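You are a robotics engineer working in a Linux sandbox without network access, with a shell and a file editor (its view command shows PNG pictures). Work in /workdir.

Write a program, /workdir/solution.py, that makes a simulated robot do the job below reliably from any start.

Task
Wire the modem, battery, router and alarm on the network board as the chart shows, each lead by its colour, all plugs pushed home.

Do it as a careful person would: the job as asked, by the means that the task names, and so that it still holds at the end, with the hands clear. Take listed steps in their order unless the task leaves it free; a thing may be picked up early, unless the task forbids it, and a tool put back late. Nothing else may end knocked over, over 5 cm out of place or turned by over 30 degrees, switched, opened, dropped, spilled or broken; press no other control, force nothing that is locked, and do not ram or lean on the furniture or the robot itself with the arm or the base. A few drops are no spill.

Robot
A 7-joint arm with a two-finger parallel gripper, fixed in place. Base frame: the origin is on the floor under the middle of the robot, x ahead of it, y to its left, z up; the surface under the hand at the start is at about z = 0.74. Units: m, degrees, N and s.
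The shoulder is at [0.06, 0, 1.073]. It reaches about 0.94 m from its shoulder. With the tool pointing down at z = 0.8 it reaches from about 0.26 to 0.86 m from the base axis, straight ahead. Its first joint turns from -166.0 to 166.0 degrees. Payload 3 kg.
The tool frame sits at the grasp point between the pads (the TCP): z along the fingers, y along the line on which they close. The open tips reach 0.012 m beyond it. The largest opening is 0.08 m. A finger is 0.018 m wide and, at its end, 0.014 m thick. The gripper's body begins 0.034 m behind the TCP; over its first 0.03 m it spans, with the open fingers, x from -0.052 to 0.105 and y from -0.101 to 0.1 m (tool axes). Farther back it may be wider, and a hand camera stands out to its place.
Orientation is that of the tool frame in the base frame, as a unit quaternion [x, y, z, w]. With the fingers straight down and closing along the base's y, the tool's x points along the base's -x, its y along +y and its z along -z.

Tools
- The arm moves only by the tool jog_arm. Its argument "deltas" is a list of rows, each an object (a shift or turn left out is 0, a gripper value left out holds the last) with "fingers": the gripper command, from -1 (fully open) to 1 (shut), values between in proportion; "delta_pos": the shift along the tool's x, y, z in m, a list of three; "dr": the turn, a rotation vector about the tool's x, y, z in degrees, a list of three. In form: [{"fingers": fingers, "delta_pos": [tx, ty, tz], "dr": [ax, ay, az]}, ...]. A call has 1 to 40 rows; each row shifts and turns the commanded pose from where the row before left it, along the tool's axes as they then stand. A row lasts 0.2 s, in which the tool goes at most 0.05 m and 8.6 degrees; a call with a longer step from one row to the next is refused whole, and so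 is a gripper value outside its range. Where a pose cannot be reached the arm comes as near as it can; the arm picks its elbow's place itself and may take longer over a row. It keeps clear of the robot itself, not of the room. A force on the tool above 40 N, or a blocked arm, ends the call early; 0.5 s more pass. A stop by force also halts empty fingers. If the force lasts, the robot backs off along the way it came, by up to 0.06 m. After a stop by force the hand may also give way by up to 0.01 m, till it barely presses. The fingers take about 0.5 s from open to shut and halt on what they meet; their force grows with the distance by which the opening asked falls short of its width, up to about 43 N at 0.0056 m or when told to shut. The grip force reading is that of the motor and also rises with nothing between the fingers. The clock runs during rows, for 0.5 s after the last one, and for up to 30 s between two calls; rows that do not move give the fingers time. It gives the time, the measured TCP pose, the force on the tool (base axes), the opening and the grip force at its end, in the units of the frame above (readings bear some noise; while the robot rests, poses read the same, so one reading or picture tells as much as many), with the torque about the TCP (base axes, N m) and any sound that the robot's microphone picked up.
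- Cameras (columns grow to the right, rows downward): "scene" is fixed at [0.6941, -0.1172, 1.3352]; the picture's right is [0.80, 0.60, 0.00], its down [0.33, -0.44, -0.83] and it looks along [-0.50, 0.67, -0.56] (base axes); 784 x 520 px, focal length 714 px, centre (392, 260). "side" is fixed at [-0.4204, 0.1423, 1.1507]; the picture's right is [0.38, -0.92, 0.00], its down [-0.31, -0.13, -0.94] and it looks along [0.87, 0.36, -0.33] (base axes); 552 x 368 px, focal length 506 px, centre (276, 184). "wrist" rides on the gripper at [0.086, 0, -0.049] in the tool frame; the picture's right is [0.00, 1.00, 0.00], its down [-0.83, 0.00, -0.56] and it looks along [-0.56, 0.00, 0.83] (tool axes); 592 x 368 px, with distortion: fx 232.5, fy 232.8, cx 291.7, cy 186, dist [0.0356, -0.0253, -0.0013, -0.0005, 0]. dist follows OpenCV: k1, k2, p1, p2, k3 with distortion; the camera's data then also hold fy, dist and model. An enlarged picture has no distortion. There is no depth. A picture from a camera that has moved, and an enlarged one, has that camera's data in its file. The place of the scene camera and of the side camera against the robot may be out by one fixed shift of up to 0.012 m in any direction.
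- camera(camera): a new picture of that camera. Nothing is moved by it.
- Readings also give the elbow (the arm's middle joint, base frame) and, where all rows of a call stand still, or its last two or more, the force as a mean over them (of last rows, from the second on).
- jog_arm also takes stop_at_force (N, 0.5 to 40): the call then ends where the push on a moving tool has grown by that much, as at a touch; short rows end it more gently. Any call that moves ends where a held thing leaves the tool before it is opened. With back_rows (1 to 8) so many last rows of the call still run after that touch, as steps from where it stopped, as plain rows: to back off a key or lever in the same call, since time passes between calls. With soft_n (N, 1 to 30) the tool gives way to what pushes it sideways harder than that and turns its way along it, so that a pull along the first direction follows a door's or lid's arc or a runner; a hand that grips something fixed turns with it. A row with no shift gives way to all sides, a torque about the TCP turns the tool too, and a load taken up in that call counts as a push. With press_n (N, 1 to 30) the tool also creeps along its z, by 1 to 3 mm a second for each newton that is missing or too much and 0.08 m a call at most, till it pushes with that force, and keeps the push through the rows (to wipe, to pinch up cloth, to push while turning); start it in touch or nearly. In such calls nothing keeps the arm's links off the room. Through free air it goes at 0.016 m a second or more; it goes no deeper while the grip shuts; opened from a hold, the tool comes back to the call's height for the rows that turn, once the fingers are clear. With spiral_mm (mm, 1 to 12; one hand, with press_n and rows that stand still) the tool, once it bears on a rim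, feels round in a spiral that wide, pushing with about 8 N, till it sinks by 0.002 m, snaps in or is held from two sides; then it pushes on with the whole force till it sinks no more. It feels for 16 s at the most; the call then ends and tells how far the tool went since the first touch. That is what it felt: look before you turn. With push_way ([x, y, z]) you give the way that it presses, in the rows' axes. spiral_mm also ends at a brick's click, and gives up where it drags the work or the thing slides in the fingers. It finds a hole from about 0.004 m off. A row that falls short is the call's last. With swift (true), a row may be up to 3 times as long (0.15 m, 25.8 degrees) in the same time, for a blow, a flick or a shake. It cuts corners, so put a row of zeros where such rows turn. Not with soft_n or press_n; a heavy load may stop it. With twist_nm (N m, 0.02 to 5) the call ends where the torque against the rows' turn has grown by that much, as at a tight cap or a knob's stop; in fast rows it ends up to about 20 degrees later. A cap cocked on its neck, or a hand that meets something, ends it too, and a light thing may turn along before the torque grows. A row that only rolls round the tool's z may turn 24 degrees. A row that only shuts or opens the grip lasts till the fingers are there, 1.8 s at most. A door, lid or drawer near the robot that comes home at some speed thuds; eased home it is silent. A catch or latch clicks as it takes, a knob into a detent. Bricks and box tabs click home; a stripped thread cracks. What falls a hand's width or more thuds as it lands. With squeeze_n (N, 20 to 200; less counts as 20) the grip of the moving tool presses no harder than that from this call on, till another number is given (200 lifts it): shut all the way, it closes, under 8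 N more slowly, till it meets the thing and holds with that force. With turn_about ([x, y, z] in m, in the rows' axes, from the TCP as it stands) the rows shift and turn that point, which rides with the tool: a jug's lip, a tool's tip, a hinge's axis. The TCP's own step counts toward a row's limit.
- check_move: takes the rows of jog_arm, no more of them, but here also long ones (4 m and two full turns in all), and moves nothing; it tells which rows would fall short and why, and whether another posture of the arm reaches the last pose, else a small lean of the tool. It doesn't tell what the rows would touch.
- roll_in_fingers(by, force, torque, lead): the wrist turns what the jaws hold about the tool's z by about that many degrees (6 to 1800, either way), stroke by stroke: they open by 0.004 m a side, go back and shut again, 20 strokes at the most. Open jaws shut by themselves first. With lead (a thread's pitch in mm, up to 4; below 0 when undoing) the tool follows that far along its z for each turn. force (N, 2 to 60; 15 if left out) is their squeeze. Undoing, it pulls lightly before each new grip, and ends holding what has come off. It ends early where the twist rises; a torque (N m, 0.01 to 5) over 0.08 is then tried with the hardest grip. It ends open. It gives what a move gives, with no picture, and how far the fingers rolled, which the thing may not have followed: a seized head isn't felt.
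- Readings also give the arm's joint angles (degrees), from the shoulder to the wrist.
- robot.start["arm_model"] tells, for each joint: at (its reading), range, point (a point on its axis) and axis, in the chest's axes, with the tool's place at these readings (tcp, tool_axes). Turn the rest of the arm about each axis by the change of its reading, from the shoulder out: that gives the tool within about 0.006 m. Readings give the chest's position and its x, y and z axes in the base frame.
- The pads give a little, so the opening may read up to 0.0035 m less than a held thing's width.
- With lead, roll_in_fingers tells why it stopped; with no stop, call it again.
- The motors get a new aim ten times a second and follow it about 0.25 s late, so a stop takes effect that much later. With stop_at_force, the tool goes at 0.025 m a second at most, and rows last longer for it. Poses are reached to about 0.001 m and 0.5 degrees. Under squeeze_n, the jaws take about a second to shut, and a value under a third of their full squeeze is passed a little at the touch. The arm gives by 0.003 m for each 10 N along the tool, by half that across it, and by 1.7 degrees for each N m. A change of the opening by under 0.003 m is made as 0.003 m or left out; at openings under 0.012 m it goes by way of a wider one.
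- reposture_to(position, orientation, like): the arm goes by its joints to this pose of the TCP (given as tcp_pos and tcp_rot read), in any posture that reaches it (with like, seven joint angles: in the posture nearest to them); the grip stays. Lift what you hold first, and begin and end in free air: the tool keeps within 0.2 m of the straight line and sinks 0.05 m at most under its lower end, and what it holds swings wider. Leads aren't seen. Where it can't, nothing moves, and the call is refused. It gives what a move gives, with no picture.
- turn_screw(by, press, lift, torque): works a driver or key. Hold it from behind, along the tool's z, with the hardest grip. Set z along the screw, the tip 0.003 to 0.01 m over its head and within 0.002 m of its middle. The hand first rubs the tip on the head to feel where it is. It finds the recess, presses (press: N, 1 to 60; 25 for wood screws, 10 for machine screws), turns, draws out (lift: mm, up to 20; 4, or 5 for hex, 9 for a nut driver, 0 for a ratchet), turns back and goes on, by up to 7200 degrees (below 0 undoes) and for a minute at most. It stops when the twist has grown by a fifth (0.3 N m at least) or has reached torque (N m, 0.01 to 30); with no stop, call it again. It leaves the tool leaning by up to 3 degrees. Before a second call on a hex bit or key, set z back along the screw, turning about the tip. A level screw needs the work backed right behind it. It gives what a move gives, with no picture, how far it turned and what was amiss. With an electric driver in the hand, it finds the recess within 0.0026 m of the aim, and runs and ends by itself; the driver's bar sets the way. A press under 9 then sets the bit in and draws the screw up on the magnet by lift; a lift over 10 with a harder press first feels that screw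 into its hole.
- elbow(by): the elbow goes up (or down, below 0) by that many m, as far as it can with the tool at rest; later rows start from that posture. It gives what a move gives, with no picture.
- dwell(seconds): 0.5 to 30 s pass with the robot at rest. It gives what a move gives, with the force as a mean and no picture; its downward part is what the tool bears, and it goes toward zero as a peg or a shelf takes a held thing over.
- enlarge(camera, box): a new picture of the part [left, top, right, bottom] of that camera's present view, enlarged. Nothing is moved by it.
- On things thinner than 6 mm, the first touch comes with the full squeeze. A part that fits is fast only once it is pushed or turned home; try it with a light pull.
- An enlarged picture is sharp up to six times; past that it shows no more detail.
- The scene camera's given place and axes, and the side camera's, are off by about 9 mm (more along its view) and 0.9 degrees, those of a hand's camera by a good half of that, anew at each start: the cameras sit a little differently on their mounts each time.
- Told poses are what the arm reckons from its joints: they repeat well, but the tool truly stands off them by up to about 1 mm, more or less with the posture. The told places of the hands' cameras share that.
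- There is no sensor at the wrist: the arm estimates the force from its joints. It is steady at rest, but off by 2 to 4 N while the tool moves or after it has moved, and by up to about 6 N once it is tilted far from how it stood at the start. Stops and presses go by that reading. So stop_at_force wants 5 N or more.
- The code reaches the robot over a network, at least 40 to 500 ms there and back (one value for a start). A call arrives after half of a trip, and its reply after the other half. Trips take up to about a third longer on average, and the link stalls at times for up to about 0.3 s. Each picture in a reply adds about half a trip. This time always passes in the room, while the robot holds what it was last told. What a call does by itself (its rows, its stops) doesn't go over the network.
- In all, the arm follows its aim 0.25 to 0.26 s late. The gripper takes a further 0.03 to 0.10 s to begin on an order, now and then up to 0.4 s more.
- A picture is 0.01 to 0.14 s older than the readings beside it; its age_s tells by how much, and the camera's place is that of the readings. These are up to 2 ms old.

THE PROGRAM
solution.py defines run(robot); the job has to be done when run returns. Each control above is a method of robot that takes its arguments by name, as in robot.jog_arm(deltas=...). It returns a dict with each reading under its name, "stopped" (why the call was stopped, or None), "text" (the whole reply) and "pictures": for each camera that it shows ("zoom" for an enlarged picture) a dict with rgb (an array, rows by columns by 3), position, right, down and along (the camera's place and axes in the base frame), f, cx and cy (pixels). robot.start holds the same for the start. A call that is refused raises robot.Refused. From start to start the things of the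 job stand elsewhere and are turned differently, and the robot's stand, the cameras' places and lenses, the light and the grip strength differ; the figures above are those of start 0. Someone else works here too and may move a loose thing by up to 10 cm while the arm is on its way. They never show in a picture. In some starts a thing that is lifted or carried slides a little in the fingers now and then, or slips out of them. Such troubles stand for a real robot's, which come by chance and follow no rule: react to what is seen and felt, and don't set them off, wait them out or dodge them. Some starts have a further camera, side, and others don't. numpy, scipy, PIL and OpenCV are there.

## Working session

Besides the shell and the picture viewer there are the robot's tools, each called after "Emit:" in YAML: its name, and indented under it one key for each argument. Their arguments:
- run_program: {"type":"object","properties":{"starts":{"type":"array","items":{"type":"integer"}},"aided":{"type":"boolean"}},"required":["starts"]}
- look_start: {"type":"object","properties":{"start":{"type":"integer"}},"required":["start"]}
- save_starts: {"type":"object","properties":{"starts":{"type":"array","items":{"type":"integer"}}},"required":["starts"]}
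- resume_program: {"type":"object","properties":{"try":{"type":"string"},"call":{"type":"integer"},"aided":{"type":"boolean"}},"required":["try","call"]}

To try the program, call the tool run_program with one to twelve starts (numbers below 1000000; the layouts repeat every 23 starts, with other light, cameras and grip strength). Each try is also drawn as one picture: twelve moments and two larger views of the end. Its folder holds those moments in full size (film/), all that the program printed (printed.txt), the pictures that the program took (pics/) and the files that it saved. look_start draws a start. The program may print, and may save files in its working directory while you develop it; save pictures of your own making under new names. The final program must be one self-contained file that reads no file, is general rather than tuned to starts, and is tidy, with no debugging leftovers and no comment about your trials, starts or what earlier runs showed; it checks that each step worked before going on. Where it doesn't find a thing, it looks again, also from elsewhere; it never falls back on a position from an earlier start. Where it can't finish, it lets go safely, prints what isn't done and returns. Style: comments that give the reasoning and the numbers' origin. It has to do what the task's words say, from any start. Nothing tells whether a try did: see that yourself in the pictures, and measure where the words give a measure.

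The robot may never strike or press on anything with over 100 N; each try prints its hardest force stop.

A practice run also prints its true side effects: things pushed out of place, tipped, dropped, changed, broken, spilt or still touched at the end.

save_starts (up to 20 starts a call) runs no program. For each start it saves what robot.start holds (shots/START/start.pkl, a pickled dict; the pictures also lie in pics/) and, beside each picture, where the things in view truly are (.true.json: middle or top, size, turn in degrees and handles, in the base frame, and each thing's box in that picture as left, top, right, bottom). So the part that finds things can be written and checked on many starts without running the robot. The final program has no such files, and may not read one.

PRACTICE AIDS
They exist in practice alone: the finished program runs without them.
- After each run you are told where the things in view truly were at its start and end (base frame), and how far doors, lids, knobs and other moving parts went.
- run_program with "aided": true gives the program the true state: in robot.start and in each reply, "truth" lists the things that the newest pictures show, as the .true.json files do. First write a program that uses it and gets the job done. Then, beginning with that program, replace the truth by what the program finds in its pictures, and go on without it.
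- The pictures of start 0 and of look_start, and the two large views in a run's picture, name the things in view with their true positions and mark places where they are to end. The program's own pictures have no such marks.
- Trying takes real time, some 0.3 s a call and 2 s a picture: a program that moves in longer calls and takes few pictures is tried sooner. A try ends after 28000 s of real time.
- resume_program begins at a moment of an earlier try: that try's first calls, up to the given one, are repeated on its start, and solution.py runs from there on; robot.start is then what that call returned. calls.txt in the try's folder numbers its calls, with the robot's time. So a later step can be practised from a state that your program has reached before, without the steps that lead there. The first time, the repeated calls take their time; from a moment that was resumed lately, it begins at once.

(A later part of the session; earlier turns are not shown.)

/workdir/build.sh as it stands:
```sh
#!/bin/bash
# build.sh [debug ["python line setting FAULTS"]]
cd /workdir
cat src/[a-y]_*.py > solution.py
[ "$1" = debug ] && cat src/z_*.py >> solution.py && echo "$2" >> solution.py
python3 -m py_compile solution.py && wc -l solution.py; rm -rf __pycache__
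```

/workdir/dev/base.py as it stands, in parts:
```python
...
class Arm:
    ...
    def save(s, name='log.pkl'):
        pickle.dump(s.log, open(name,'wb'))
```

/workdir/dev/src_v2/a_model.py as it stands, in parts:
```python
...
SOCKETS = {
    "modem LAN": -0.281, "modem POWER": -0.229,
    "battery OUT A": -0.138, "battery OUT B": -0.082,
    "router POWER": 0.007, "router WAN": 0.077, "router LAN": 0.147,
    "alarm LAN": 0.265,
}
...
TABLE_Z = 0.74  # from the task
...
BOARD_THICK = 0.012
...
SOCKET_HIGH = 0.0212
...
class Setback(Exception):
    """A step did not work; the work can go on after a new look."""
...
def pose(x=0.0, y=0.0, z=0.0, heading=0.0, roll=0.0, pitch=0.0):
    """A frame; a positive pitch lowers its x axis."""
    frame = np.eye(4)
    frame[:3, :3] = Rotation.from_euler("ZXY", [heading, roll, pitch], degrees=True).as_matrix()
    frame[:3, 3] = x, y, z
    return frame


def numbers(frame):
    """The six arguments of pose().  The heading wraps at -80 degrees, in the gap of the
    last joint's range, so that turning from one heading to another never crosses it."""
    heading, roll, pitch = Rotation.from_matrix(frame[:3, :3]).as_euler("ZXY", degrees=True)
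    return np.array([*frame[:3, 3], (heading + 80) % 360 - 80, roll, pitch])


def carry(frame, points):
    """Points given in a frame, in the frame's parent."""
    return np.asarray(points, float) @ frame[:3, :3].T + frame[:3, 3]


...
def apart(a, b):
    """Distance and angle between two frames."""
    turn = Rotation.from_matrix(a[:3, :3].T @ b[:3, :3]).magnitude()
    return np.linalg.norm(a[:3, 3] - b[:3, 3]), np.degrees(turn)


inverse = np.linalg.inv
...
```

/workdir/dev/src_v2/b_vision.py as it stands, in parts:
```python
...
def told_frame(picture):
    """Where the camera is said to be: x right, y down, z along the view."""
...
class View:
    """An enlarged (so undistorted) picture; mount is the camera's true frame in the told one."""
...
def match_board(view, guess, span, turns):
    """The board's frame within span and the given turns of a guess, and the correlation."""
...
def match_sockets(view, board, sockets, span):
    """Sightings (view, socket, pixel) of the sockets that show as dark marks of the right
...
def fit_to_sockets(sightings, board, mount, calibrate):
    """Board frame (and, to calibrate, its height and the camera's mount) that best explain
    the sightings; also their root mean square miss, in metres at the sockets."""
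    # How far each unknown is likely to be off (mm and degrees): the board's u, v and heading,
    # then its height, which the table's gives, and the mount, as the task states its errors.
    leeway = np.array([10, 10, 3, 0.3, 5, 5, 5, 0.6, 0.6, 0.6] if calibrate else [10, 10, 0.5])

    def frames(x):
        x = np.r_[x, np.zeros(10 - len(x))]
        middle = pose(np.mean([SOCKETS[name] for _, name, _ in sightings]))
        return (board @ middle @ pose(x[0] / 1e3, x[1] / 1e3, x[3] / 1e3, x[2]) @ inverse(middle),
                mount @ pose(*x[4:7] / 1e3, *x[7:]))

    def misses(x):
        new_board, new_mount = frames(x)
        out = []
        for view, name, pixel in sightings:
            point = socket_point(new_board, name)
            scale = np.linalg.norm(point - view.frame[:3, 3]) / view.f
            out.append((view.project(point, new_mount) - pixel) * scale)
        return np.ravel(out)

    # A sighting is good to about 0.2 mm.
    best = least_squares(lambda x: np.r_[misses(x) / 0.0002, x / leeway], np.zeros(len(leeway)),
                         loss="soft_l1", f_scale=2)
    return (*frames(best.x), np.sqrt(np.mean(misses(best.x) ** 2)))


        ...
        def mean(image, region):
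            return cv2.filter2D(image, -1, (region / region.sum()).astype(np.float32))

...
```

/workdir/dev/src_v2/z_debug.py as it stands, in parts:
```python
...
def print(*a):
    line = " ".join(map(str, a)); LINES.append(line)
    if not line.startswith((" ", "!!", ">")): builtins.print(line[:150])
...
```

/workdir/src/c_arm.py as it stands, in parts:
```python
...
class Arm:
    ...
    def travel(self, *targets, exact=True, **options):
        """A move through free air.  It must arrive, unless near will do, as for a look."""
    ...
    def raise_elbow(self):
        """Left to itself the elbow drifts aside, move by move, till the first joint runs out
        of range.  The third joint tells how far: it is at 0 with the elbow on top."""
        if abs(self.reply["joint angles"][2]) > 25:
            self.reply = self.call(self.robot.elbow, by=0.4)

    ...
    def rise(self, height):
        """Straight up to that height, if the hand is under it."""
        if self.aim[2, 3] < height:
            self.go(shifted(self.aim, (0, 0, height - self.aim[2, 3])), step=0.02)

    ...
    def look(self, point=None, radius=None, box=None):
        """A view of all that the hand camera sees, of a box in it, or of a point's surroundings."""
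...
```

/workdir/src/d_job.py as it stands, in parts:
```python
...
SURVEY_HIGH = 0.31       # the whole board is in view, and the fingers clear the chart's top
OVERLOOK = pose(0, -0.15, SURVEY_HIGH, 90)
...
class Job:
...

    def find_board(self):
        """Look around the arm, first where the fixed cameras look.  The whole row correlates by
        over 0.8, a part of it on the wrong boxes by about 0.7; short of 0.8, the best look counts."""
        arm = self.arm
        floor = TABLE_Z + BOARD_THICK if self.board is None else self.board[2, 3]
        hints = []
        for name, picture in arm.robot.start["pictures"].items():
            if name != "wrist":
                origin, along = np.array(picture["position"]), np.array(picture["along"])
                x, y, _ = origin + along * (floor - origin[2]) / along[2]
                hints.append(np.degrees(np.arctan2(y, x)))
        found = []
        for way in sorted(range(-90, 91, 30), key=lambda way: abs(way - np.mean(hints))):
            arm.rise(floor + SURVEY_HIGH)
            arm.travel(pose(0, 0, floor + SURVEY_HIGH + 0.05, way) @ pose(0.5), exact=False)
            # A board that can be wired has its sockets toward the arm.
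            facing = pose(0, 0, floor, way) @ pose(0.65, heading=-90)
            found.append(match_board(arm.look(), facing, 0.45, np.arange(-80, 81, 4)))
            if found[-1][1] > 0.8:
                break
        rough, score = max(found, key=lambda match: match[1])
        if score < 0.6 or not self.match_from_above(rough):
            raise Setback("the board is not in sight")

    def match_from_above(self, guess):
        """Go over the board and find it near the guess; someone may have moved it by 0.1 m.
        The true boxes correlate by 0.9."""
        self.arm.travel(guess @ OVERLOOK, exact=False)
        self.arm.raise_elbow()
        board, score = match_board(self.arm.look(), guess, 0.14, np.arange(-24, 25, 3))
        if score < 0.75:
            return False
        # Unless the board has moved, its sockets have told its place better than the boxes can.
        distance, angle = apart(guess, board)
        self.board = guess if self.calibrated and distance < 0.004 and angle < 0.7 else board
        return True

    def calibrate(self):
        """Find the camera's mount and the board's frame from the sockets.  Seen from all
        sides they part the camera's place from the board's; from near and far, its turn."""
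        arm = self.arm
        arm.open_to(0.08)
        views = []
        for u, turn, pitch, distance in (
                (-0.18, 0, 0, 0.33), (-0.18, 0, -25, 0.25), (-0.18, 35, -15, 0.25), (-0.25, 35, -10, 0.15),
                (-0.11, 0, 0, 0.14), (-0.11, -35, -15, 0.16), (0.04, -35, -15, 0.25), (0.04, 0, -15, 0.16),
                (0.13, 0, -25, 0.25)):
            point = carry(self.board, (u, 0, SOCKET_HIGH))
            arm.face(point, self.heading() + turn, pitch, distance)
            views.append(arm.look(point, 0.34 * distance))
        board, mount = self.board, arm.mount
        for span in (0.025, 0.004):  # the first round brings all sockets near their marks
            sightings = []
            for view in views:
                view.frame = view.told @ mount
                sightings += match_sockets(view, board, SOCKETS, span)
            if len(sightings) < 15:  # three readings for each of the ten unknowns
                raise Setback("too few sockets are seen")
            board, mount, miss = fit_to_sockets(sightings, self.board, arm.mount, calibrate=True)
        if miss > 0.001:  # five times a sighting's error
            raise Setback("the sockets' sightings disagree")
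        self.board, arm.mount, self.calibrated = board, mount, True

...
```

```bash
cd /workdir; head -14 runs/028_start21/dbg.txt; head -6 runs/028_start44/dbg.txt; ls runs/028_start21/pics | head -40 | tr '\n' ' '; python3 - <<'E'
import glob
from PIL import Image
f=sorted(glob.glob('/workdir/runs/028_start21/pics/*_zoom.png'))[:12]
W=Image.new('RGB',(3*530,4*330))
for i,p in enumerate(f): W.paste(Image.open(p).resize((530,330)),((i%3)*530,(i//3)*330))
W.save('/workdir/view/m21.png')
E
```

```text
   board pic1 [337.  627.6 752.    0.5] score 0.89 ([0.333, 0.594, 0.766], 1.0)
   board pic2 [339.7 629.5 752.    0.7] score 0.88 ([0.333, 0.594, 0.766], 1.0)
!! Setback ('too few sockets are seen',) call#23 pic 11
Setback: too few sockets are seen.
>let_go call#23 t=29.5 []
   board pic12 [336.7 627.2 752.    0.5] score 0.89 ([0.333, 0.594, 0.766], 1.0)
   elbow [29.8, 1.6, 30.2, 118.3, -0.9, 60.5, -29.9]
   board pic13 [339.5 628.9 752.    0.7] score 0.87 ([0.333, 0.594, 0.766], 1.0)
   elbow [46.4, 34.6, 15.3, 108.5, -1.2, 24.9, -31.4]
!! Setback ('too few sockets are seen',) call#51 pic 22
Setback: too few sockets are seen.
>let_go call#51 t=68.4 []
   board pic23 [336.3 626.5 752.    0.5] score 0.89 ([0.333, 0.594, 0.766], 1.0)
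   elbow [22.1, 1.5, 38.0, 118.6, -1.3, 60.0, -29.6]
   board pic1 [329.9 637.3 752.    0.9] score 0.94 ([0.333, 0.594, 0.766], 1.0)
   board pic2 [332.1 636.2 752.    0.9] score 0.95 ([0.333, 0.594, 0.766], 1.0)
   sockets pic[3, 4, 5, 6, 7, 8, 9, 10, 11] n=27 [331.9 639.9 752.7   1.2] d=[-0.2  3.8  0.7  0.3] miss 0.31 [-2.   6.3  6.  -0.4  0.1  0.3]
   sockets pic[3, 4, 5, 6, 7, 8, 9, 10, 11] n=27 [331.7 640.  752.6   1.3] d=[-0.4  3.8  0.6  0.3] miss 0.29 [-1.9  6.2  6.2 -0.4  0.   0.3]
   board pic12 [331.8 640.8 752.6   1.3] score 0.94 ([0.333, 0.594, 0.766], 1.0)
   board pic13 [331.5 641.8 752.6   1.3] score 0.95 ([0.333, 0.594, 0.766], 1.0)
000_scene.json 000_scene.png 000_side.json 000_side.png 000_wrist.json 000_wrist.png 002_zoom.json 002_zoom.png 005_zoom.json 005_zoom.png 008_zoom.json 008_zoom.png 011_zoom.json 011_zoom.png 013_zoom.json 013_zoom.png 015_zoom.json 015_zoom.png 018_zoom.json 018_zoom.png 021_zoom.json 021_zoom.png 023_zoom.json 023_zoom.png 025_zoom.json 025_zoom.png 028_zoom.json 028_zoom.png 032_zoom.json 032_zoom.png 035_zoom.json 035_zoom.png 039_zoom.json 039_zoom.png 041_zoom.json 041_zoom.png 044_zoom.json 044_zoom.png 046_zoom.json 046_zoom.png 
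```

View /workdir/view/m21.png

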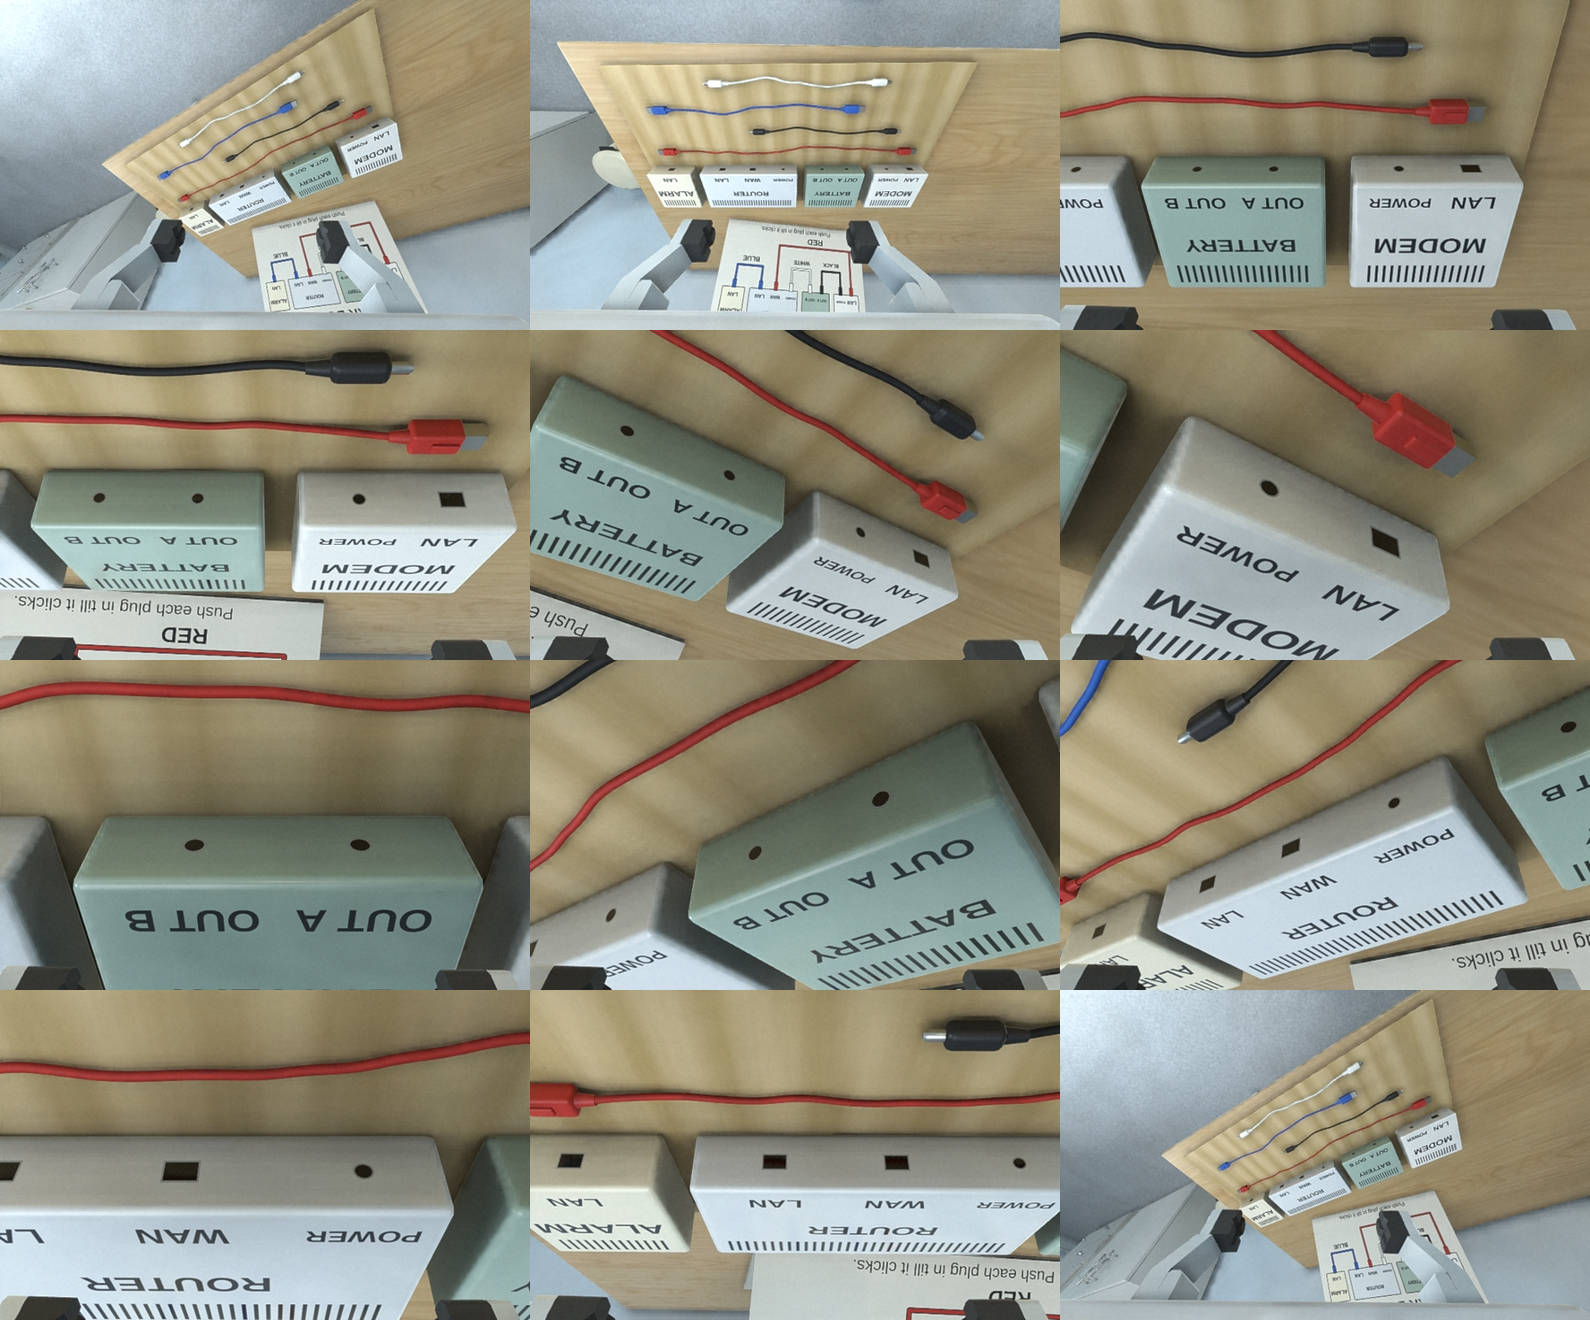

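```bash
cd /workdir; cat > dev/f21b.py <<'E'
import sys, json, glob, numpy as np
from PIL import Image
exec(open('/workdir/src/a_model.py').read()); exec(open('/workdir/src/b_vision.py').read())
np.set_printoptions(precision=1, suppress=True, linewidth=200)
views=[]
for f in sorted(glob.glob('/workdir/runs/028_start21/pics/*_zoom.json'))[2:11]:
    p=json.load(open(f)); p['rgb']=np.array(Image.open(f[:-4]+'png').convert('RGB'))
    views.append(View(p,told_frame(p),np.eye(4)))
B=pose(.3397,.6295,.752,.7)
for span in (0.025,0.035,0.045):
    S=[match_sockets(v,B,SOCKETS,span) for v in views]
    print(span,[len(s) for s in S])
    for s in S:
        o=[]
        for v,name,px in s:
            ray=v.frame[:3,:3]@np.r_[(px-v.centre)/v.f,1]; e=carry(inverse(B),v.frame[:3,3]); r=B[:3,:3].T@ray
            hit=e-r*e[1]/r[1]; o.append((name,((hit-(SOCKETS[name],0,SOCKET_HIGH))*1e3)[[0,2]]))
        if span!=0.035: print('   ',o)
    S=sum(S,[])
    if len(S)>5:
        b,m,miss=fit_to_sockets(S,B,np.eye(4),True); print(numbers(b)*[1e3,1e3,1e3,1,1,1],numbers(m)*[1e3,1e3,1e3,1,1,1],miss)
E
python3 dev/f21b.py; for d in runs/01[5-9]* runs/02[0-8]*; do [ -f $d/dbg.txt ] && echo "$(basename $d) $(grep -m1 '  sockets pic' $d/dbg.txt | sed 's/.*n=/n=/')"; done | sort -t_ -k2 -u
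```

```text
0.025 [2, 2, 2, 2, 1, 1, 2, 1, 2]
    [('modem LAN', array([1.2, 2.5])), ('modem POWER', array([-2.5,  2.5]))]
    [('modem LAN', array([3.5, 1. ])), ('modem POWER', array([-1. ,  0.7]))]
    [('modem LAN', array([8.2, 2.5])), ('modem POWER', array([3.2, 3.3]))]
    [('modem LAN', array([2.7, 5.2])), ('modem POWER', array([-5.5,  5.5]))]
    [('battery OUT A', array([0.2, 7.5]))]
    [('battery OUT A', array([-4. ,  4.2]))]
    [('router WAN', array([-14.7,   4.5])), ('router LAN', array([-23.3,   4.3]))]
    [('router POWER', array([0.2, 5. ]))]
    [('router POWER', array([7. , 2.7])), ('router WAN', array([-0. ,  2.7]))]
[332.  637.3 751.8   1.3   0.    0. ] [  2.5  -2.6 -20.4  -0.3  -0.9  -0.2] 0.00013082742690305376
0.035 [2, 2, 2, 2, 1, 1, 2, 1, 2]
[332.1 637.4 751.8   1.3   0.    0. ] [  2.3  -2.5 -20.1  -0.3  -0.9  -0.2] 0.00012611278743849419
0.045 [2, 2, 2, 2, 1, 1, 2, 1, 2]
    [('modem LAN', array([1.2, 2.5])), ('modem POWER', array([-2.5,  2.5]))]
    [('modem LAN', array([3.5, 1. ])), ('modem POWER', array([-1. ,  0.7]))]
    [('modem LAN', array([8.2, 2.5])), ('modem POWER', array([3.2, 3.3]))]
    [('modem LAN', array([2.7, 5.2])), ('modem POWER', array([-5.5,  5.5]))]
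    [('battery OUT A', array([0.2, 7.5]))]
    [('router POWER', array([-27.8,   3.7]))]
    [('router WAN', array([-14.7,   4.5])), ('router LAN', array([-23.3,   4.3]))]
    [('router POWER', array([0.2, 5. ]))]
    [('router POWER', array([7. , 2.7])), ('router WAN', array([-0. ,  2.7]))]
[332.1 637.4 751.8   1.3   0.    0. ] [  2.3  -2.5 -20.1  -0.3  -0.9  -0.2] 0.00012611278743849419
022_start1001 n=15 [351.8 653.5 751.6  -0.9] d=[ 3.7 -5.3 -0.4  0.1] miss 0.31 [-1.8  0.9 12.9 -0.1  0.4  0.2]
028_start18 n=25 [284.8 658.7 751.8  -1.7] d=[-2.4 -8.4 -0.2  0.3] miss 0.34 [ 5.  -2.   2.7 -0.2  0.3  0. ]
028_start21 
015_start23 n=28 [291.1 542.9 752.2   0.5] d=[ 1.5 -0.2  0.2  0.1] miss 0.24 [ 4.9  0.6 -5.7  0.   0.1 -0.9]
017_start23 n=28 [291.5 542.6 752.    0.4] d=[ 2.3 -0.9 -0.  -0. ] miss 0.20 [ 4.1  0.3 -5.5  0.2  0.1 -0.8]
015_start24 n=23 [334.4 644.6 752.4  -0.7] d=[ 0.4 -1.2  0.4 -0.6] miss 0.23 [ 1.   3.7 11.7  0.4  0.1 -0.1]
021_start24 n=23 [334.6 644.5 752.3  -0.7] d=[ 1.  -1.2  0.3 -0.6] miss 0.19 [ 0.6  3.5 12.   0.4  0.1 -0. ]
022_start25 n=28 [344.  619.4 752.3   3.4] d=[ 1.3 -7.3  0.3  0.8] miss 0.40 [ 0.7 -5.2  0.7 -0.6 -0.2 -0.1]
022_start27 n=26 [376.6 634.3 752.3  -0.7] d=[ 5.8 -5.9  0.3  0.2] miss 0.35 [-7.3 -3.5  4.2 -0.1 -0.1  0.2]
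015_start28 n=27 [347.3 682.1 751.8   0.6] d=[-7.2  2.5 -0.2  0.2] miss 0.29 [ 3.5  2.3  3.6 -0.2 -0.2  0.5]
017_start29 n=25 [248.5 593.5 752.2   1.6] d=[-4.1 -3.6  0.2  0.4] miss 0.28 [ 5.5 -0.1  7.7 -0.2  0.  -0. ]
018_start30 n=22 [424.1 587.5 752.5   0.8] d=[-4.7  1.5  0.5  0.6] miss 0.30 [  0.9  -1.2 -17.1  -0.5  -0.3   0. ]
019_start30 n=23 [424.8 587.7 752.2   0.8] d=[-4.1  1.5  0.2  0.6] miss 0.34 [  0.3  -1.6 -16.4  -0.5  -0.4   0.1]
020_start30 n=24 [425.  587.3 751.6   0.7] d=[-3.6  0.7 -0.4  0.4] miss 0.48 [ -0.3  -1.1 -15.8  -0.3  -0.1   0.2]
022_start31 n=28 [341.  626.1 751.9   3. ] d=[ 3.1 -5.2 -0.1  0.4] miss 0.24 [-0.5 -4.4 -8.8 -0.4 -0.1 -0.4]
017_start32 n=28 [436.3 582.5 752.2  -0.7] d=[-0.4  2.   0.2 -0.4] miss 0.18 [ 2.5  0.2  4.3  0.2 -0.5 -0.2]
015_start33 n=22 [267.2 662.  752.   -5.4] d=[  3.4 -13.9  -0.   -0.3] miss 0.41 [ 0.5 -4.9  3.1  0.2  0.4 -0.3]
028_start44 n=27 [331.9 639.9 752.7   1.2] d=[-0.2  3.8  0.7  0.3] miss 0.31 [-2.   6.3  6.  -0.4  0.1  0.3]
015_start46 n=28 [291.7 541.9 751.9   0.4] d=[-2.7 -5.  -0.1  0.3] miss 0.30 [-0.5 -4.2 -2.2 -0.3 -0.1  0.4]
018_start47 n=20 [335.  644.7 751.9  -0.7] d=[-4.7  6.9 -0.1 -0. ] miss 0.43 [  0.7   5.4 -13.    0.    0.1   0.2]
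020_start47 n=21 [334.7 644.  752.   -0.8] d=[-5.1  6.3  0.  -0. ] miss 0.28 [  1.    5.2 -13.5   0.1   0.1   0.2]
015_start48 n=27 [343.1 620.  752.7   3.4] d=[ 0.5 -1.4  0.7 -0.6] miss 0.26 [ 3.7  2.6  4.3  0.5  0.2 -0.4]
017_start49 n=27 [292.6 654.  751.5  -0.2] d=[ 1.8  5.2 -0.5 -0.2] miss 0.29 [-4.9  3.2  4.2  0.1 -0.3  0.3]
019_start5 n=29 [348.4 680.  751.7   0.4] d=[ 6.8 -3.7 -0.3  0.2] miss 0.22 [-3.8 -2.4 -1.3 -0.1 -0.1 -0.4]
022_start51 n=29 [348.5 681.4 751.8   0.6] d=[-0.4  0.8 -0.2  0.1] miss 0.18 [ 2.6 -0.2 -4.   0.  -0.2 -0.3]
017_start52 n=29 [247.5 593.7 751.9   1.7] d=[ 0.2 -1.2 -0.1 -0.2] miss 0.22 [-2.5 -3.2 -2.6  0.3 -0.3  0.1]
023_start54 n=29 [341.7 626.8 751.8   3.1] d=[ 7.1 -3.  -0.2  0.2] miss 0.25 [-5.1 -2.8  1.1  0.1 -0.2 -0.2]
023_start55 n=27 [437.2 581.4 752.   -0.8] d=[-1.1 -3.9  0.  -0.7] miss 0.17 [-0.4 -1.6  2.9  0.4 -0.1  0.1]
018_start57 n=26 [325.9 600.8 752.1  -0.1] d=[ 9.8  6.5  0.1 -0.2] miss 0.21 [-4.2  4.3 -2.6  0.3 -0.3 -0.6]
017_start69 n=28 [291.7 541.7 751.6   0.3] d=[-0.5  0.5 -0.4  0.1] miss 0.31 [ 1.9  0.1 -0.8 -0.2 -0.2 -0. ]
023_start74 n=29 [347.9 681.5 751.8   0.5] d=[-3.9  0.2 -0.2  0.1] miss 0.26 [ 1.9 -1.7 -5.5 -0.  -0.4  0. ]
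023_start77 n=16 [341.6 628.  752.4   3.2] d=[ 0.8 -4.4  0.4 -0. ] miss 0.32 [-4.7 -0.7 14.3  0.1 -0.2  0.7]
022_start77 n=17 [341.2 626.9 751.9   3.1] d=[ 0.5 -5.2 -0.1 -0.1] miss 0.43 [-4.8 -1.5 13.7  0.1 -0.1  0.9]
023_start80 n=28 [325.5 601.2 752.   -0.1] d=[ 6.3 -2.3 -0.   0.5] miss 0.18 [-0.8 -3.6  0.9 -0.3 -0.4 -0.6]
```

```bash
cd /workdir; python3 - <<'E'
p='src/b_vision.py'; s=open(p).read()
s=s.replace("[10, 10, 3, 0.3, 5, 5, 5, 0.6, 0.6, 0.6]","[10, 10, 3, 0.3, 5, 5, 10, 0.6, 0.6, 0.6]")
open(p,'w').write(s)
E
cat > dev/calstress.py <<'E'
import sys, json, glob, time, numpy as np
from PIL import Image
from multiprocessing import Pool
exec(open('/workdir/src/a_model.py').read()); exec(open('/workdir/src/b_vision.py').read())
cv2.setNumThreads(1)
np.set_printoptions(precision=1, suppress=True, linewidth=200)
SPANS=eval(sys.argv[1])
def load(d):
    V=[]
    for f in sorted(glob.glob(f'/workdir/runs/{d}/pics/*_zoom.json'))[1:11]:
        p=json.load(open(f)); p['rgb']=np.array(Image.open(f[:-4]+'png').convert('RGB')); V.append(p)
    return V
def cal(P,E):
    V=[View(p,told_frame(p)@E,np.eye(4)) for p in P]
    g=inverse(OVER); hand=V[0].told
    B0=pose(*(told_frame(P[0])[:2,3]+(0,0.236)),0.752,0)
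    B0,s=match_board(V[0],B0,0.14,np.arange(-24,25,3))
    board,mount=B0,np.eye(4); ns=[]
    for span in SPANS:
        S=[]
        for v in V[1:]:
            v.frame=v.told@mount; S+=match_sockets(v,board,SOCKETS,span)
        ns.append(len(S))
        if len(S)<3: return None,None,ns,9,s
        board,mount,miss=fit_to_sockets(S,B0,np.eye(4),True)
    return board,E@mount,ns,miss,s
OVER=np.eye(4)
def one(d):
    P=load(d); b0,m0,ns,miss,s=cal(P,np.eye(4)); out=[f'{d} mount {numbers(m0)[:3]*1e3} {ns} {miss*1e3:.2f}']
    rng=np.random.default_rng(len(d)+int(d[-1]))
    for z in (-45,-35,-25,25,35,45):
        err=pose(*rng.normal(0,.007,2),z/1e3,*rng.normal(0,.7,3))   # the true mount, in the told frame
        t=time.process_time(); b,m,ns,miss,s=cal(P,m0@inverse(err))
        out.append(f'   {numbers(err)[:3]*1e3} score {s:.2f} {ns} miss {miss*1e3:.2f} '+('FAIL' if b is None else 'board %.1f mount %.1f mm'%(apart(b,b0)[0]*1e3,apart(m,m0)[0]*1e3))+' %.1fs'%(time.process_time()-t))
    return '\n'.join(out)
with Pool(4) as Q: print('\n'.join(Q.map(one,['028_start21','023_start77','022_start1001','018_start57'])))
E
python3 dev/calstress.py "(0.03,0.012,0.004)"
```

```text
028_start21 mount [  2.6  -2.5 -20.6] [15, 31, 31] 0.12
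   [ -0.    7.3 -45. ] score 0.79 [7, 31, 31] miss 0.12 board 0.1 mount 0.1 mm 1.3s
   [ -8.4  -4.4 -35. ] score 0.85 [13, 31, 31] miss 0.12 board 0.1 mount 0.1 mm 1.2s
   [ -0.2   3.5 -25. ] score 0.88 [17, 31, 31] miss 0.13 board 0.1 mount 0.1 mm 1.2s
   [12.4  6.2 25. ] score 0.91 [18, 31, 31] miss 0.14 board 0.1 mount 0.1 mm 1.3s
   [ 4.6 -2.4 35. ] score 0.87 [11, 31, 31] miss 0.13 board 0.2 mount 0.1 mm 1.3s
   [-4.2 -2.  45. ] score 0.83 [5, 31, 31] miss 0.12 board 0.1 mount 0.0 mm 1.6s
023_start77 mount [-6.1 -0.7 14.8] [16, 26, 26] 0.20
   [ -3.   -7.9 -45. ] score 0.76 [6, 0] miss 9000.00 FAIL 0.9s
   [  6.5  -2.5 -35. ] score 0.81 [15, 26, 26] miss 0.20 board 0.1 mount 0.1 mm 1.2s
   [ -6.5   7.5 -25. ] score 0.80 [9, 26, 26] miss 0.19 board 0.1 mount 0.1 mm 1.3s
   [ 3.5  7.5 25. ] score 0.86 [14, 26, 26] miss 0.20 board 0.1 mount 0.2 mm 1.2s
   [ 0.1  0.1 35. ] score 0.82 [7, 26, 26] miss 0.18 board 0.1 mount 0.1 mm 1.3s
   [-0.4 -0.1 45. ] score 0.82 [6, 26, 26] miss 0.19 board 0.0 mount 0.1 mm 1.3s
022_start1001 mount [-0.2  0.3 12.3] [14, 28, 28] 0.34
   [  4.9  -6.9 -45. ] score 0.76 [2] miss 9000.00 FAIL 0.7s
   [  8.7   0.2 -35. ] score 0.86 [10, 28, 28] miss 0.32 board 0.1 mount 0.2 mm 1.2s
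   [ 18.6  -6.1 -25. ] score 0.94 [23, 28, 28] miss 0.33 board 0.0 mount 0.1 mm 1.2s
   [ 0.8 -3.6 25. ] score 0.92 [18, 28, 28] miss 0.32 board 0.0 mount 0.1 mm 1.2s
   [11.9  1.5 35. ] score 0.86 [6, 28, 28] miss 0.33 board 0.1 mount 0.1 mm 1.2s
   [ 1.1  4.1 45. ] score 0.83 [1] miss 9000.00 FAIL 0.8s
018_start57 mount [-4.7  3.9 -4.8] [26, 29, 29] 0.16
   [ -3.   -7.9 -45. ] score 0.69 [8, 29, 29] miss 0.15 board 0.1 mount 0.2 mm 1.3s
   [  6.5  -2.5 -35. ] score 0.79 [18, 29, 29] miss 0.17 board 0.2 mount 0.1 mm 1.2s
   [ -6.5   7.5 -25. ] score 0.76 [13, 29, 29] miss 0.16 board 0.1 mount 0.2 mm 1.3s
   [ 3.5  7.5 25. ] score 0.87 [15, 29, 29] miss 0.16 board 0.1 mount 0.1 mm 1.2s
   [ 0.1  0.1 35. ] score 0.84 [10, 29, 29] miss 0.15 board 0.1 mount 0.2 mm 1.3s
   [-0.4 -0.1 45. ] score 0.84 [12, 29, 29] miss 0.15 board 0.2 mount 0.2 mm 1.4s
```

```bash
cd /workdir; python3 - <<'E'
p='src/d_job.py'; s=open(p).read()
a=s.index('    def find_board(self):'); b=s.index('    def calibrate')
s=s[:a]+'''    def find_board(self):
        """Look around the arm, first where the fixed cameras look.  The whole row correlates by
        over 0.8, a part of it on the wrong boxes by about 0.7.  Glare or a camera off its mount
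        lowers both, so from the third look on the best one counts."""
        arm = self.arm
        floor = TABLE_Z + BOARD_THICK if self.board is None else self.board[2, 3]
        hints = []
        for name, picture in arm.robot.start["pictures"].items():
            if name != "wrist":
                origin, along = np.array(picture["position"]), np.array(picture["along"])
                x, y, _ = origin + along * (floor - origin[2]) / along[2]
                hints.append(np.degrees(np.arctan2(y, x)))
        found = []
        for way in sorted(range(-90, 91, 30), key=lambda way: abs(way - np.mean(hints))):
            arm.rise(floor + SURVEY_HIGH)
            arm.travel(pose(0, 0, floor + SURVEY_HIGH + 0.05, way) @ pose(0.5), exact=False)
            # A board that can be wired has its sockets toward the arm.
            facing = pose(0, 0, floor, way) @ pose(0.65, heading=-90)
            found.append(match_board(arm.look(), facing, 0.45, np.arange(-80, 81, 4)))
            rough, score = max(found, key=lambda match: match[1])
            if score > (0.8 if len(found) < 3 else 0.6) and self.match_from_above(rough):
                return
        raise Setback("the board is not in sight")

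    def match_from_above(self, guess):
        """Go over the board and find it near the guess; someone may have moved it by 0.1 m.
        The true boxes correlate by 0.9, but by as little as 0.7 till the camera is calibrated."""
        self.arm.travel(guess @ OVERLOOK, exact=False)
        self.arm.raise_elbow()
        board, score = match_board(self.arm.look(), guess, 0.14, np.arange(-24, 25, 3))
        if score < (0.78 if self.calibrated else 0.6):
            return False
        # Unless the board has moved, its sockets have told its place better than the boxes can.
        distance, angle = apart(guess, board)
        self.board = guess if self.calibrated and distance < 0.004 and angle < 0.7 else board
        return True

'''+s[b:]
s=s.replace("(0.78 if self.calibrated","(0.75 if self.calibrated")
s=s.replace('''        for span in (0.025, 0.004):  # the first round brings all sockets near their marks
''','''        # A camera 20 mm off along its view scales a near picture by 14 %, so the first round may
        # match few sockets.  Five give a reading for each of the ten unknowns, fifteen give three.
        for span, least in ((0.03, 5), (0.012, 5), (0.004, 15)):
''')
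s=s.replace('''            if len(sightings) < 15:  # three readings for each of the ten unknowns
''','''            if len(sightings) < least:
''')
open(p,'w').write(s)
E
awk 'length>108' src/[a-y]*.py
sed -i 's/for z in (-45,-35,-25,25,35,45)/for z in (-32,-28,-24,-20,20,24,28,32)/; s/\[.028_start21.,.023_start77.,.022_start1001.,.018_start57.\]/sys.argv[2:]/' dev/calstress.py
python3 dev/calstress.py "(0.03,0.012,0.004)" 023_start54 023_start55 023_start74 023_start80 022_start25 022_start27 022_start31 022_start51 020_start30 020_start47 017_start29 015_start33 > /tmp/cs.txt; grep -c board /tmp/cs.txt; grep FAIL /tmp/cs.txt; python3 - <<'E'
import re
L=[l for l in open('/tmp/cs.txt') if 'board' in l]
print('min first', sorted(int(re.search(r'\[(\d+), \d+, \d+\]',l).group(1)) for l in L)[:10])
print('min last', sorted(int(re.search(r'\[\d+, \d+, (\d+)\]',l).group(1)) for l in L)[:5])
print('min score', sorted(float(re.search(r'score (\S+)',l).group(1)) for l in L)[:5])
print('worst', sorted(float(re.search(r'board (\S+)',l).group(1)) for l in L)[-5:])
E
```

```text
96
min first [5, 5, 7, 7, 7, 8, 8, 9, 9, 9]
min last [8, 8, 27, 27, 27]
min score [0.73, 0.8, 0.8, 0.8, 0.81]
worst [0.2, 0.2, 0.2, 16.6, 18.8]
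```

```bash
cd /workdir; grep -B9 -E 'board 1[0-9]' /tmp/cs.txt | grep -E 'start|board 1[0-9]'; grep -E '\[[5-9], ' /tmp/cs.txt
```

```text
023_start55 mount [-1.4 -0.5  3.1] [27, 28, 28] 0.40
   [-2.2  4.  32. ] score 0.87 [9, 8, 8] miss 0.89 board 18.8 mount 63.0 mm 1.1s
022_start25 mount [ 0.6 -4.1  1.3] [28, 28, 28] 0.24
   [-2.2  4.  32. ] score 0.87 [9, 12, 8] miss 1.00 board 16.6 mount 43.4 mm 1.2s
   [-10.7 -10.9  20. ] score 0.85 [9, 29, 29] miss 0.09 board 0.1 mount 0.2 mm 1.3s
   [ 5.2 -5.1 28. ] score 0.84 [7, 29, 29] miss 0.09 board 0.0 mount 0.1 mm 1.2s
   [ 8.3 -3.6 28. ] score 0.85 [5, 28, 28] miss 0.40 board 0.0 mount 0.1 mm 1.2s
   [-2.2  4.  32. ] score 0.87 [9, 8, 8] miss 0.89 board 18.8 mount 63.0 mm 1.1s
   [  0.2   9.5 -32. ] score 0.73 [8, 28, 29] miss 0.09 board 0.1 mount 0.2 mm 1.4s
   [ -2.7   3.8 -28. ] score 0.83 [9, 28, 28] miss 0.24 board 0.1 mount 0.1 mm 1.1s
   [  4.    2.4 -20. ] score 0.85 [9, 28, 28] miss 0.25 board 0.1 mount 0.1 mm 1.1s
   [ 8.3 -3.6 28. ] score 0.85 [5, 28, 28] miss 0.23 board 0.2 mount 0.2 mm 1.3s
   [-2.2  4.  32. ] score 0.87 [9, 12, 8] miss 1.00 board 16.6 mount 43.4 mm 1.2s
   [  0.2   9.5 -32. ] score 0.81 [8, 30, 30] miss 0.16 board 0.1 mount 0.1 mm 1.4s
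   [ -2.5   8.4 -32. ] score 0.80 [7, 27, 27] miss 0.19 board 0.1 mount 0.2 mm 1.2s
   [  4.9  -6.9 -32. ] score 0.81 [7, 27, 27] miss 0.11 board 0.1 mount 0.1 mm 1.2s
```

```bash
cd /workdir; python3 - <<'E'
p='src/d_job.py'; s=open(p).read()
a=s.index('        board, mount = self.board, arm.mount\n'); b=s.index('        if miss > 0.001:')
s=s[:a]+'''
        def sight(board, mount, span):
            for view in views:
                view.frame = view.told @ mount
            return [found for view in views for found in match_sockets(view, board, SOCKETS, span)]

        # The mount is least sure along the view, where 20 mm scale a near picture by 14 %.  Each
        # round brings more sockets near their marks; 15 give three readings for each unknown.
        guesses = [(self.board, arm.mount @ pose(z=off)) for off in (-0.02, 0, 0.02)]
        for span, least in ((0.03, 5), (0.012, 10), (0.004, 15)):
            sightings = max((sight(*guess, span) for guess in guesses), key=len)
            if len(sightings) < least:
                raise Setback("too few sockets are seen")
            board, mount, miss = fit_to_sockets(sightings, self.board, arm.mount, calibrate=True)
            guesses = [(board, mount)]
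'''+s[b:]
open(p,'w').write(s)
p='dev/calstress.py'; s=open(p).read()
a=s.index('    for span in SPANS:'); b=s.index('        ns.append')
s=s[:a]+'''    def sight(board,mount,span):
        for v in V[1:]: v.frame=v.told@mount
        return [f for v in V[1:] for f in match_sockets(v,board,SOCKETS,span)]
    G=[(B0,pose(z=o)) for o in (-.02,0,.02)]
    for span in SPANS:
        S=max((sight(*g,span) for g in G),key=len)
'''+s[b:]
s=s.replace("np.eye(4),True)\n","np.eye(4),True); G=[(board,mount)]\n").replace("(-32,-28,-24,-20,20,24,28,32)","(-45,-38,-32,-10,10,32,38,45)")
open(p,'w').write(s)
E
awk 'length>108' src/[a-y]*.py
python3 dev/calstress.py "(0.03,0.012,0.004)" 028_start21 023_start77 022_start1001 018_start57 023_start54 023_start55 023_start74 023_start80 022_start25 022_start27 022_start31 022_start51 020_start30 020_start47 017_start29 015_start33 > /tmp/cs.txt; grep -c board /tmp/cs.txt; grep FAIL /tmp/cs.txt; python3 - <<'E'
import re
L=[l for l in open('/tmp/cs.txt') if 'board' in l]
print('min first', sorted(int(re.search(r'\[(\d+), \d+, \d+\]',l).group(1)) for l in L)[:10])
print('min last', sorted(int(re.search(r'\[\d+, \d+, (\d+)\]',l).group(1)) for l in L)[:5])
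print('min score', sorted(float(re.search(r'score (\S+)',l).group(1)) for l in L)[:5])
print('worst', sorted(float(re.search(r'board (\S+)',l).group(1)) for l in L)[-5:])
print(L[0])
E
sed -n '/def calibrate/,/def survey/p' src/d_job.py
```

```text
127
   [-2.2  4.  45. ] score 0.84 [9, 4, 2] miss 9000.00 FAIL 1.6s
min first [6, 6, 6, 8, 8, 10, 10, 10, 10, 10]
min last [8, 26, 26, 26, 26]
min score [0.67, 0.69, 0.72, 0.75, 0.75]
worst [0.2, 0.2, 0.2, 0.2, 16.4]
   [ -0.    7.3 -45. ] score 0.79 [14, 31, 31] miss 0.13 board 0.1 mount 0.1 mm 2.0s

    def calibrate(self):
        """Find the camera's mount and the board's frame from the sockets.  Seen from all
        sides they part the camera's place from the board's; from near and far, its turn."""
        arm = self.arm
        arm.open_to(0.08)
        views = []
        for u, turn, pitch, distance in (
                (-0.18, 0, 0, 0.33), (-0.18, 0, -25, 0.25), (-0.18, 35, -15, 0.25), (-0.25, 35, -10, 0.15),
                (-0.11, 0, 0, 0.14), (-0.11, -35, -15, 0.16), (0.04, -35, -15, 0.25), (0.04, 0, -15, 0.16),
                (0.13, 0, -25, 0.25)):
            point = carry(self.board, (u, 0, SOCKET_HIGH))
            arm.face(point, self.heading() + turn, pitch, distance)
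            views.append(arm.look(point, 0.34 * distance))

        def sight(board, mount, span):
            for view in views:
                view.frame = view.told @ mount
            return [found for view in views for found in match_sockets(view, board, SOCKETS, span)]

        # The mount is least sure along the view, where 20 mm scale a near picture by 14 %.  Each
        # round brings more sockets near their marks; 15 give three readings for each unknown.
        guesses = [(self.board, arm.mount @ pose(z=off)) for off in (-0.02, 0, 0.02)]
        for span, least in ((0.03, 5), (0.012, 10), (0.004, 15)):
            sightings = max((sight(*guess, span) for guess in guesses), key=len)
            if len(sightings) < least:
                raise Setback("too few sockets are seen")
            board, mount, miss = fit_to_sockets(sightings, self.board, arm.mount, calibrate=True)
            guesses = [(board, mount)]
        if miss > 0.001:  # five times a sighting's error
            raise Setback("the sockets' sightings disagree")
        self.board, arm.mount, self.calibrated = board, mount, True

    def survey(self):
```

```bash
cd /workdir; ./build.sh debug
```

```text
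1250 solution.py
```

Emit:
run_program:
  starts: [21]
  aided: true

```text
start 21: the program ran to its end; ended at 514 s after 329 calls; force stops 0; side effects: none; picture: runs/029_start21/film.png
truly, at the start (base frame, m): red lead middle [0.333, 0.599, 0.754]; red network plug middle [0.07, 0.593, 0.758], turned 91.0 degrees; red network plug middle [0.597, 0.605, 0.758], turned -89.0 degrees; black lead middle [0.254, 0.55, 0.754]; black power plug middle [0.118, 0.547, 0.758], turned 91.0 degrees; black power plug middle [0.391, 0.553, 0.758], turned -89.0 degrees; blue lead middle [0.395, 0.505, 0.755]; blue network plug middle [0.207, 0.501, 0.758], turned 91.0 degrees; blue network plug middle [0.584, 0.509, 0.758], turned -89.0 degrees; white lead middle [0.316, 0.455, 0.754]; white power plug middle [0.17, 0.452, 0.758], turned 91.0 degrees; white power plug middle [0.463, 0.458, 0.758], turned -89.0 degrees
truly, at the end (base frame, m): red lead middle [0.232, 0.521, 0.759]; red network plug middle [0.052, 0.622, 0.773], turned 1.0 degrees; red network plug middle [0.41, 0.63, 0.773], turned 1.0 degrees; black lead middle [0.157, 0.549, 0.765]; black power plug middle [0.104, 0.621, 0.773], turned 1.0 degrees; black power plug middle [0.195, 0.623, 0.773], turned 2.0 degrees; blue lead middle [0.534, 0.533, 0.762]; blue network plug middle [0.48, 0.632, 0.773], turned 1.0 degrees; blue network plug middle [0.598, 0.634, 0.773], turned 1.0 degrees; white lead middle [0.304, 0.547, 0.763]; white power plug middle [0.251, 0.625, 0.773], turned 1.0 degrees; white power plug middle [0.34, 0.627, 0.773], turned 2.0 degrees; network board middle [0.333, 0.595, 0.766], turned 1.0 degrees
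All eight plugs are home.
```

Emit:
save_starts:
  starts: [100,101,102,103,104,105,106,107,108,109,110,111,112,113,114,115,116,117,118,119]

```text
shots/100: start.pkl, pics/000_scene.true.json, pics/000_wrist.true.json, pics/000_side.true.json
shots/101: start.pkl, pics/000_scene.true.json, pics/000_wrist.true.json, pics/000_side.true.json
shots/102: start.pkl, pics/000_scene.true.json, pics/000_wrist.true.json, pics/000_side.true.json
shots/103: start.pkl, pics/000_scene.true.json, pics/000_wrist.true.json, pics/000_side.true.json
shots/104: start.pkl, pics/000_scene.true.json, pics/000_wrist.true.json, pics/000_side.true.json
shots/105: start.pkl, pics/000_scene.true.json, pics/000_wrist.true.json, pics/000_side.true.json
shots/106: start.pkl, pics/000_scene.true.json, pics/000_wrist.true.json, pics/000_side.true.json
shots/107: start.pkl, pics/000_scene.true.json, pics/000_wrist.true.json, pics/000_side.true.json
shots/108: start.pkl, pics/000_scene.true.json, pics/000_wrist.true.json, pics/000_side.true.json
shots/109: start.pkl, pics/000_scene.true.json, pics/000_wrist.true.json, pics/000_side.true.json
shots/110: start.pkl, pics/000_scene.true.json, pics/000_wrist.true.json, pics/000_side.true.json
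shots/111: start.pkl, pics/000_scene.true.json, pics/000_wrist.true.json, pics/000_side.true.json
shots/112: start.pkl, pics/000_scene.true.json, pics/000_wrist.true.json, pics/000_side.true.json
shots/113: start.pkl, pics/000_scene.true.json, pics/000_wrist.true.json, pics/000_side.true.json
shots/114: start.pkl, pics/000_scene.true.json, pics/000_wrist.true.json, pics/000_side.true.json
shots/115: start.pkl, pics/000_scene.true.json, pics/000_wrist.true.json, pics/000_side.true.json
shots/116: start.pkl, pics/000_scene.true.json, pics/000_wrist.true.json, pics/000_side.true.json
shots/117: start.pkl, pics/000_scene.true.json, pics/000_wrist.true.json, pics/000_side.true.json
shots/118: start.pkl, pics/000_scene.true.json, pics/000_wrist.true.json, pics/000_side.true.json
shots/119: start.pkl, pics/000_scene.true.json, pics/000_wrist.true.json, pics/000_side.true.json
```

Emit:
save_starts:
  starts: [120,121,122,123,124,125,126,127,128,129,130,131,132,133,134,135,136,137,138,139]

```text
shots/120: start.pkl, pics/000_scene.true.json, pics/000_wrist.true.json, pics/000_side.true.json
shots/121: start.pkl, pics/000_scene.true.json, pics/000_wrist.true.json, pics/000_side.true.json
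shots/122: start.pkl, pics/000_scene.true.json, pics/000_wrist.true.json, pics/000_side.true.json
shots/123: start.pkl, pics/000_scene.true.json, pics/000_wrist.true.json, pics/000_side.true.json
shots/124: start.pkl, pics/000_scene.true.json, pics/000_wrist.true.json, pics/000_side.true.json
shots/125: start.pkl, pics/000_scene.true.json, pics/000_wrist.true.json, pics/000_side.true.json
shots/126: start.pkl, pics/000_scene.true.json, pics/000_wrist.true.json, pics/000_side.true.json
shots/127: start.pkl, pics/000_scene.true.json, pics/000_wrist.true.json, pics/000_side.true.json
shots/128: start.pkl, pics/000_scene.true.json, pics/000_wrist.true.json, pics/000_side.true.json
shots/129: start.pkl, pics/000_scene.true.json, pics/000_wrist.true.json, pics/000_side.true.json
shots/130: start.pkl, pics/000_scene.true.json, pics/000_wrist.true.json, pics/000_side.true.json
shots/131: start.pkl, pics/000_scene.true.json, pics/000_wrist.true.json, pics/000_side.true.json
shots/132: start.pkl, pics/000_scene.true.json, pics/000_wrist.true.json, pics/000_side.true.json
shots/133: start.pkl, pics/000_scene.true.json, pics/000_wrist.true.json, pics/000_side.true.json
shots/134: start.pkl, pics/000_scene.true.json, pics/000_wrist.true.json, pics/000_side.true.json
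shots/135: start.pkl, pics/000_scene.true.json, pics/000_wrist.true.json, pics/000_side.true.json
shots/136: start.pkl, pics/000_scene.true.json, pics/000_wrist.true.json, pics/000_side.true.json
shots/137: start.pkl, pics/000_scene.true.json, pics/000_wrist.true.json, pics/000_side.true.json
shots/138: start.pkl, pics/000_scene.true.json, pics/000_wrist.true.json, pics/000_side.true.json
shots/139: start.pkl, pics/000_scene.true.json, pics/000_wrist.true.json, pics/000_side.true.json
```

Emit:
save_starts:
  starts: [140,141,142,143,144,145,146,147,148,149,150,151,152,153,154,155,156,157,158,159]

```text
shots/140: start.pkl, pics/000_scene.true.json, pics/000_wrist.true.json, pics/000_side.true.json
shots/141: start.pkl, pics/000_scene.true.json, pics/000_wrist.true.json, pics/000_side.true.json
shots/142: start.pkl, pics/000_scene.true.json, pics/000_wrist.true.json, pics/000_side.true.json
shots/143: start.pkl, pics/000_scene.true.json, pics/000_wrist.true.json, pics/000_side.true.json
shots/144: start.pkl, pics/000_scene.true.json, pics/000_wrist.true.json, pics/000_side.true.json
shots/145: start.pkl, pics/000_scene.true.json, pics/000_wrist.true.json, pics/000_side.true.json
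shots/146: start.pkl, pics/000_scene.true.json, pics/000_wrist.true.json, pics/000_side.true.json
shots/147: start.pkl, pics/000_scene.true.json, pics/000_wrist.true.json, pics/000_side.true.json
shots/148: start.pkl, pics/000_scene.true.json, pics/000_wrist.true.json, pics/000_side.true.json
shots/149: start.pkl, pics/000_scene.true.json, pics/000_wrist.true.json, pics/000_side.true.json
shots/150: start.pkl, pics/000_scene.true.json, pics/000_wrist.true.json, pics/000_side.true.json
shots/151: start.pkl, pics/000_scene.true.json, pics/000_wrist.true.json, pics/000_side.true.json
shots/152: start.pkl, pics/000_scene.true.json, pics/000_wrist.true.json, pics/000_side.true.json
shots/153: start.pkl, pics/000_scene.true.json, pics/000_wrist.true.json, pics/000_side.true.json
shots/154: start.pkl, pics/000_scene.true.json, pics/000_wrist.true.json, pics/000_side.true.json
shots/155: start.pkl, pics/000_scene.true.json, pics/000_wrist.true.json, pics/000_side.true.json
shots/156: start.pkl, pics/000_scene.true.json, pics/000_wrist.true.json, pics/000_side.true.json
shots/157: start.pkl, pics/000_scene.true.json, pics/000_wrist.true.json, pics/000_side.true.json
shots/158: start.pkl, pics/000_scene.true.json, pics/000_wrist.true.json, pics/000_side.true.json
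shots/159: start.pkl, pics/000_scene.true.json, pics/000_wrist.true.json, pics/000_side.true.json
```

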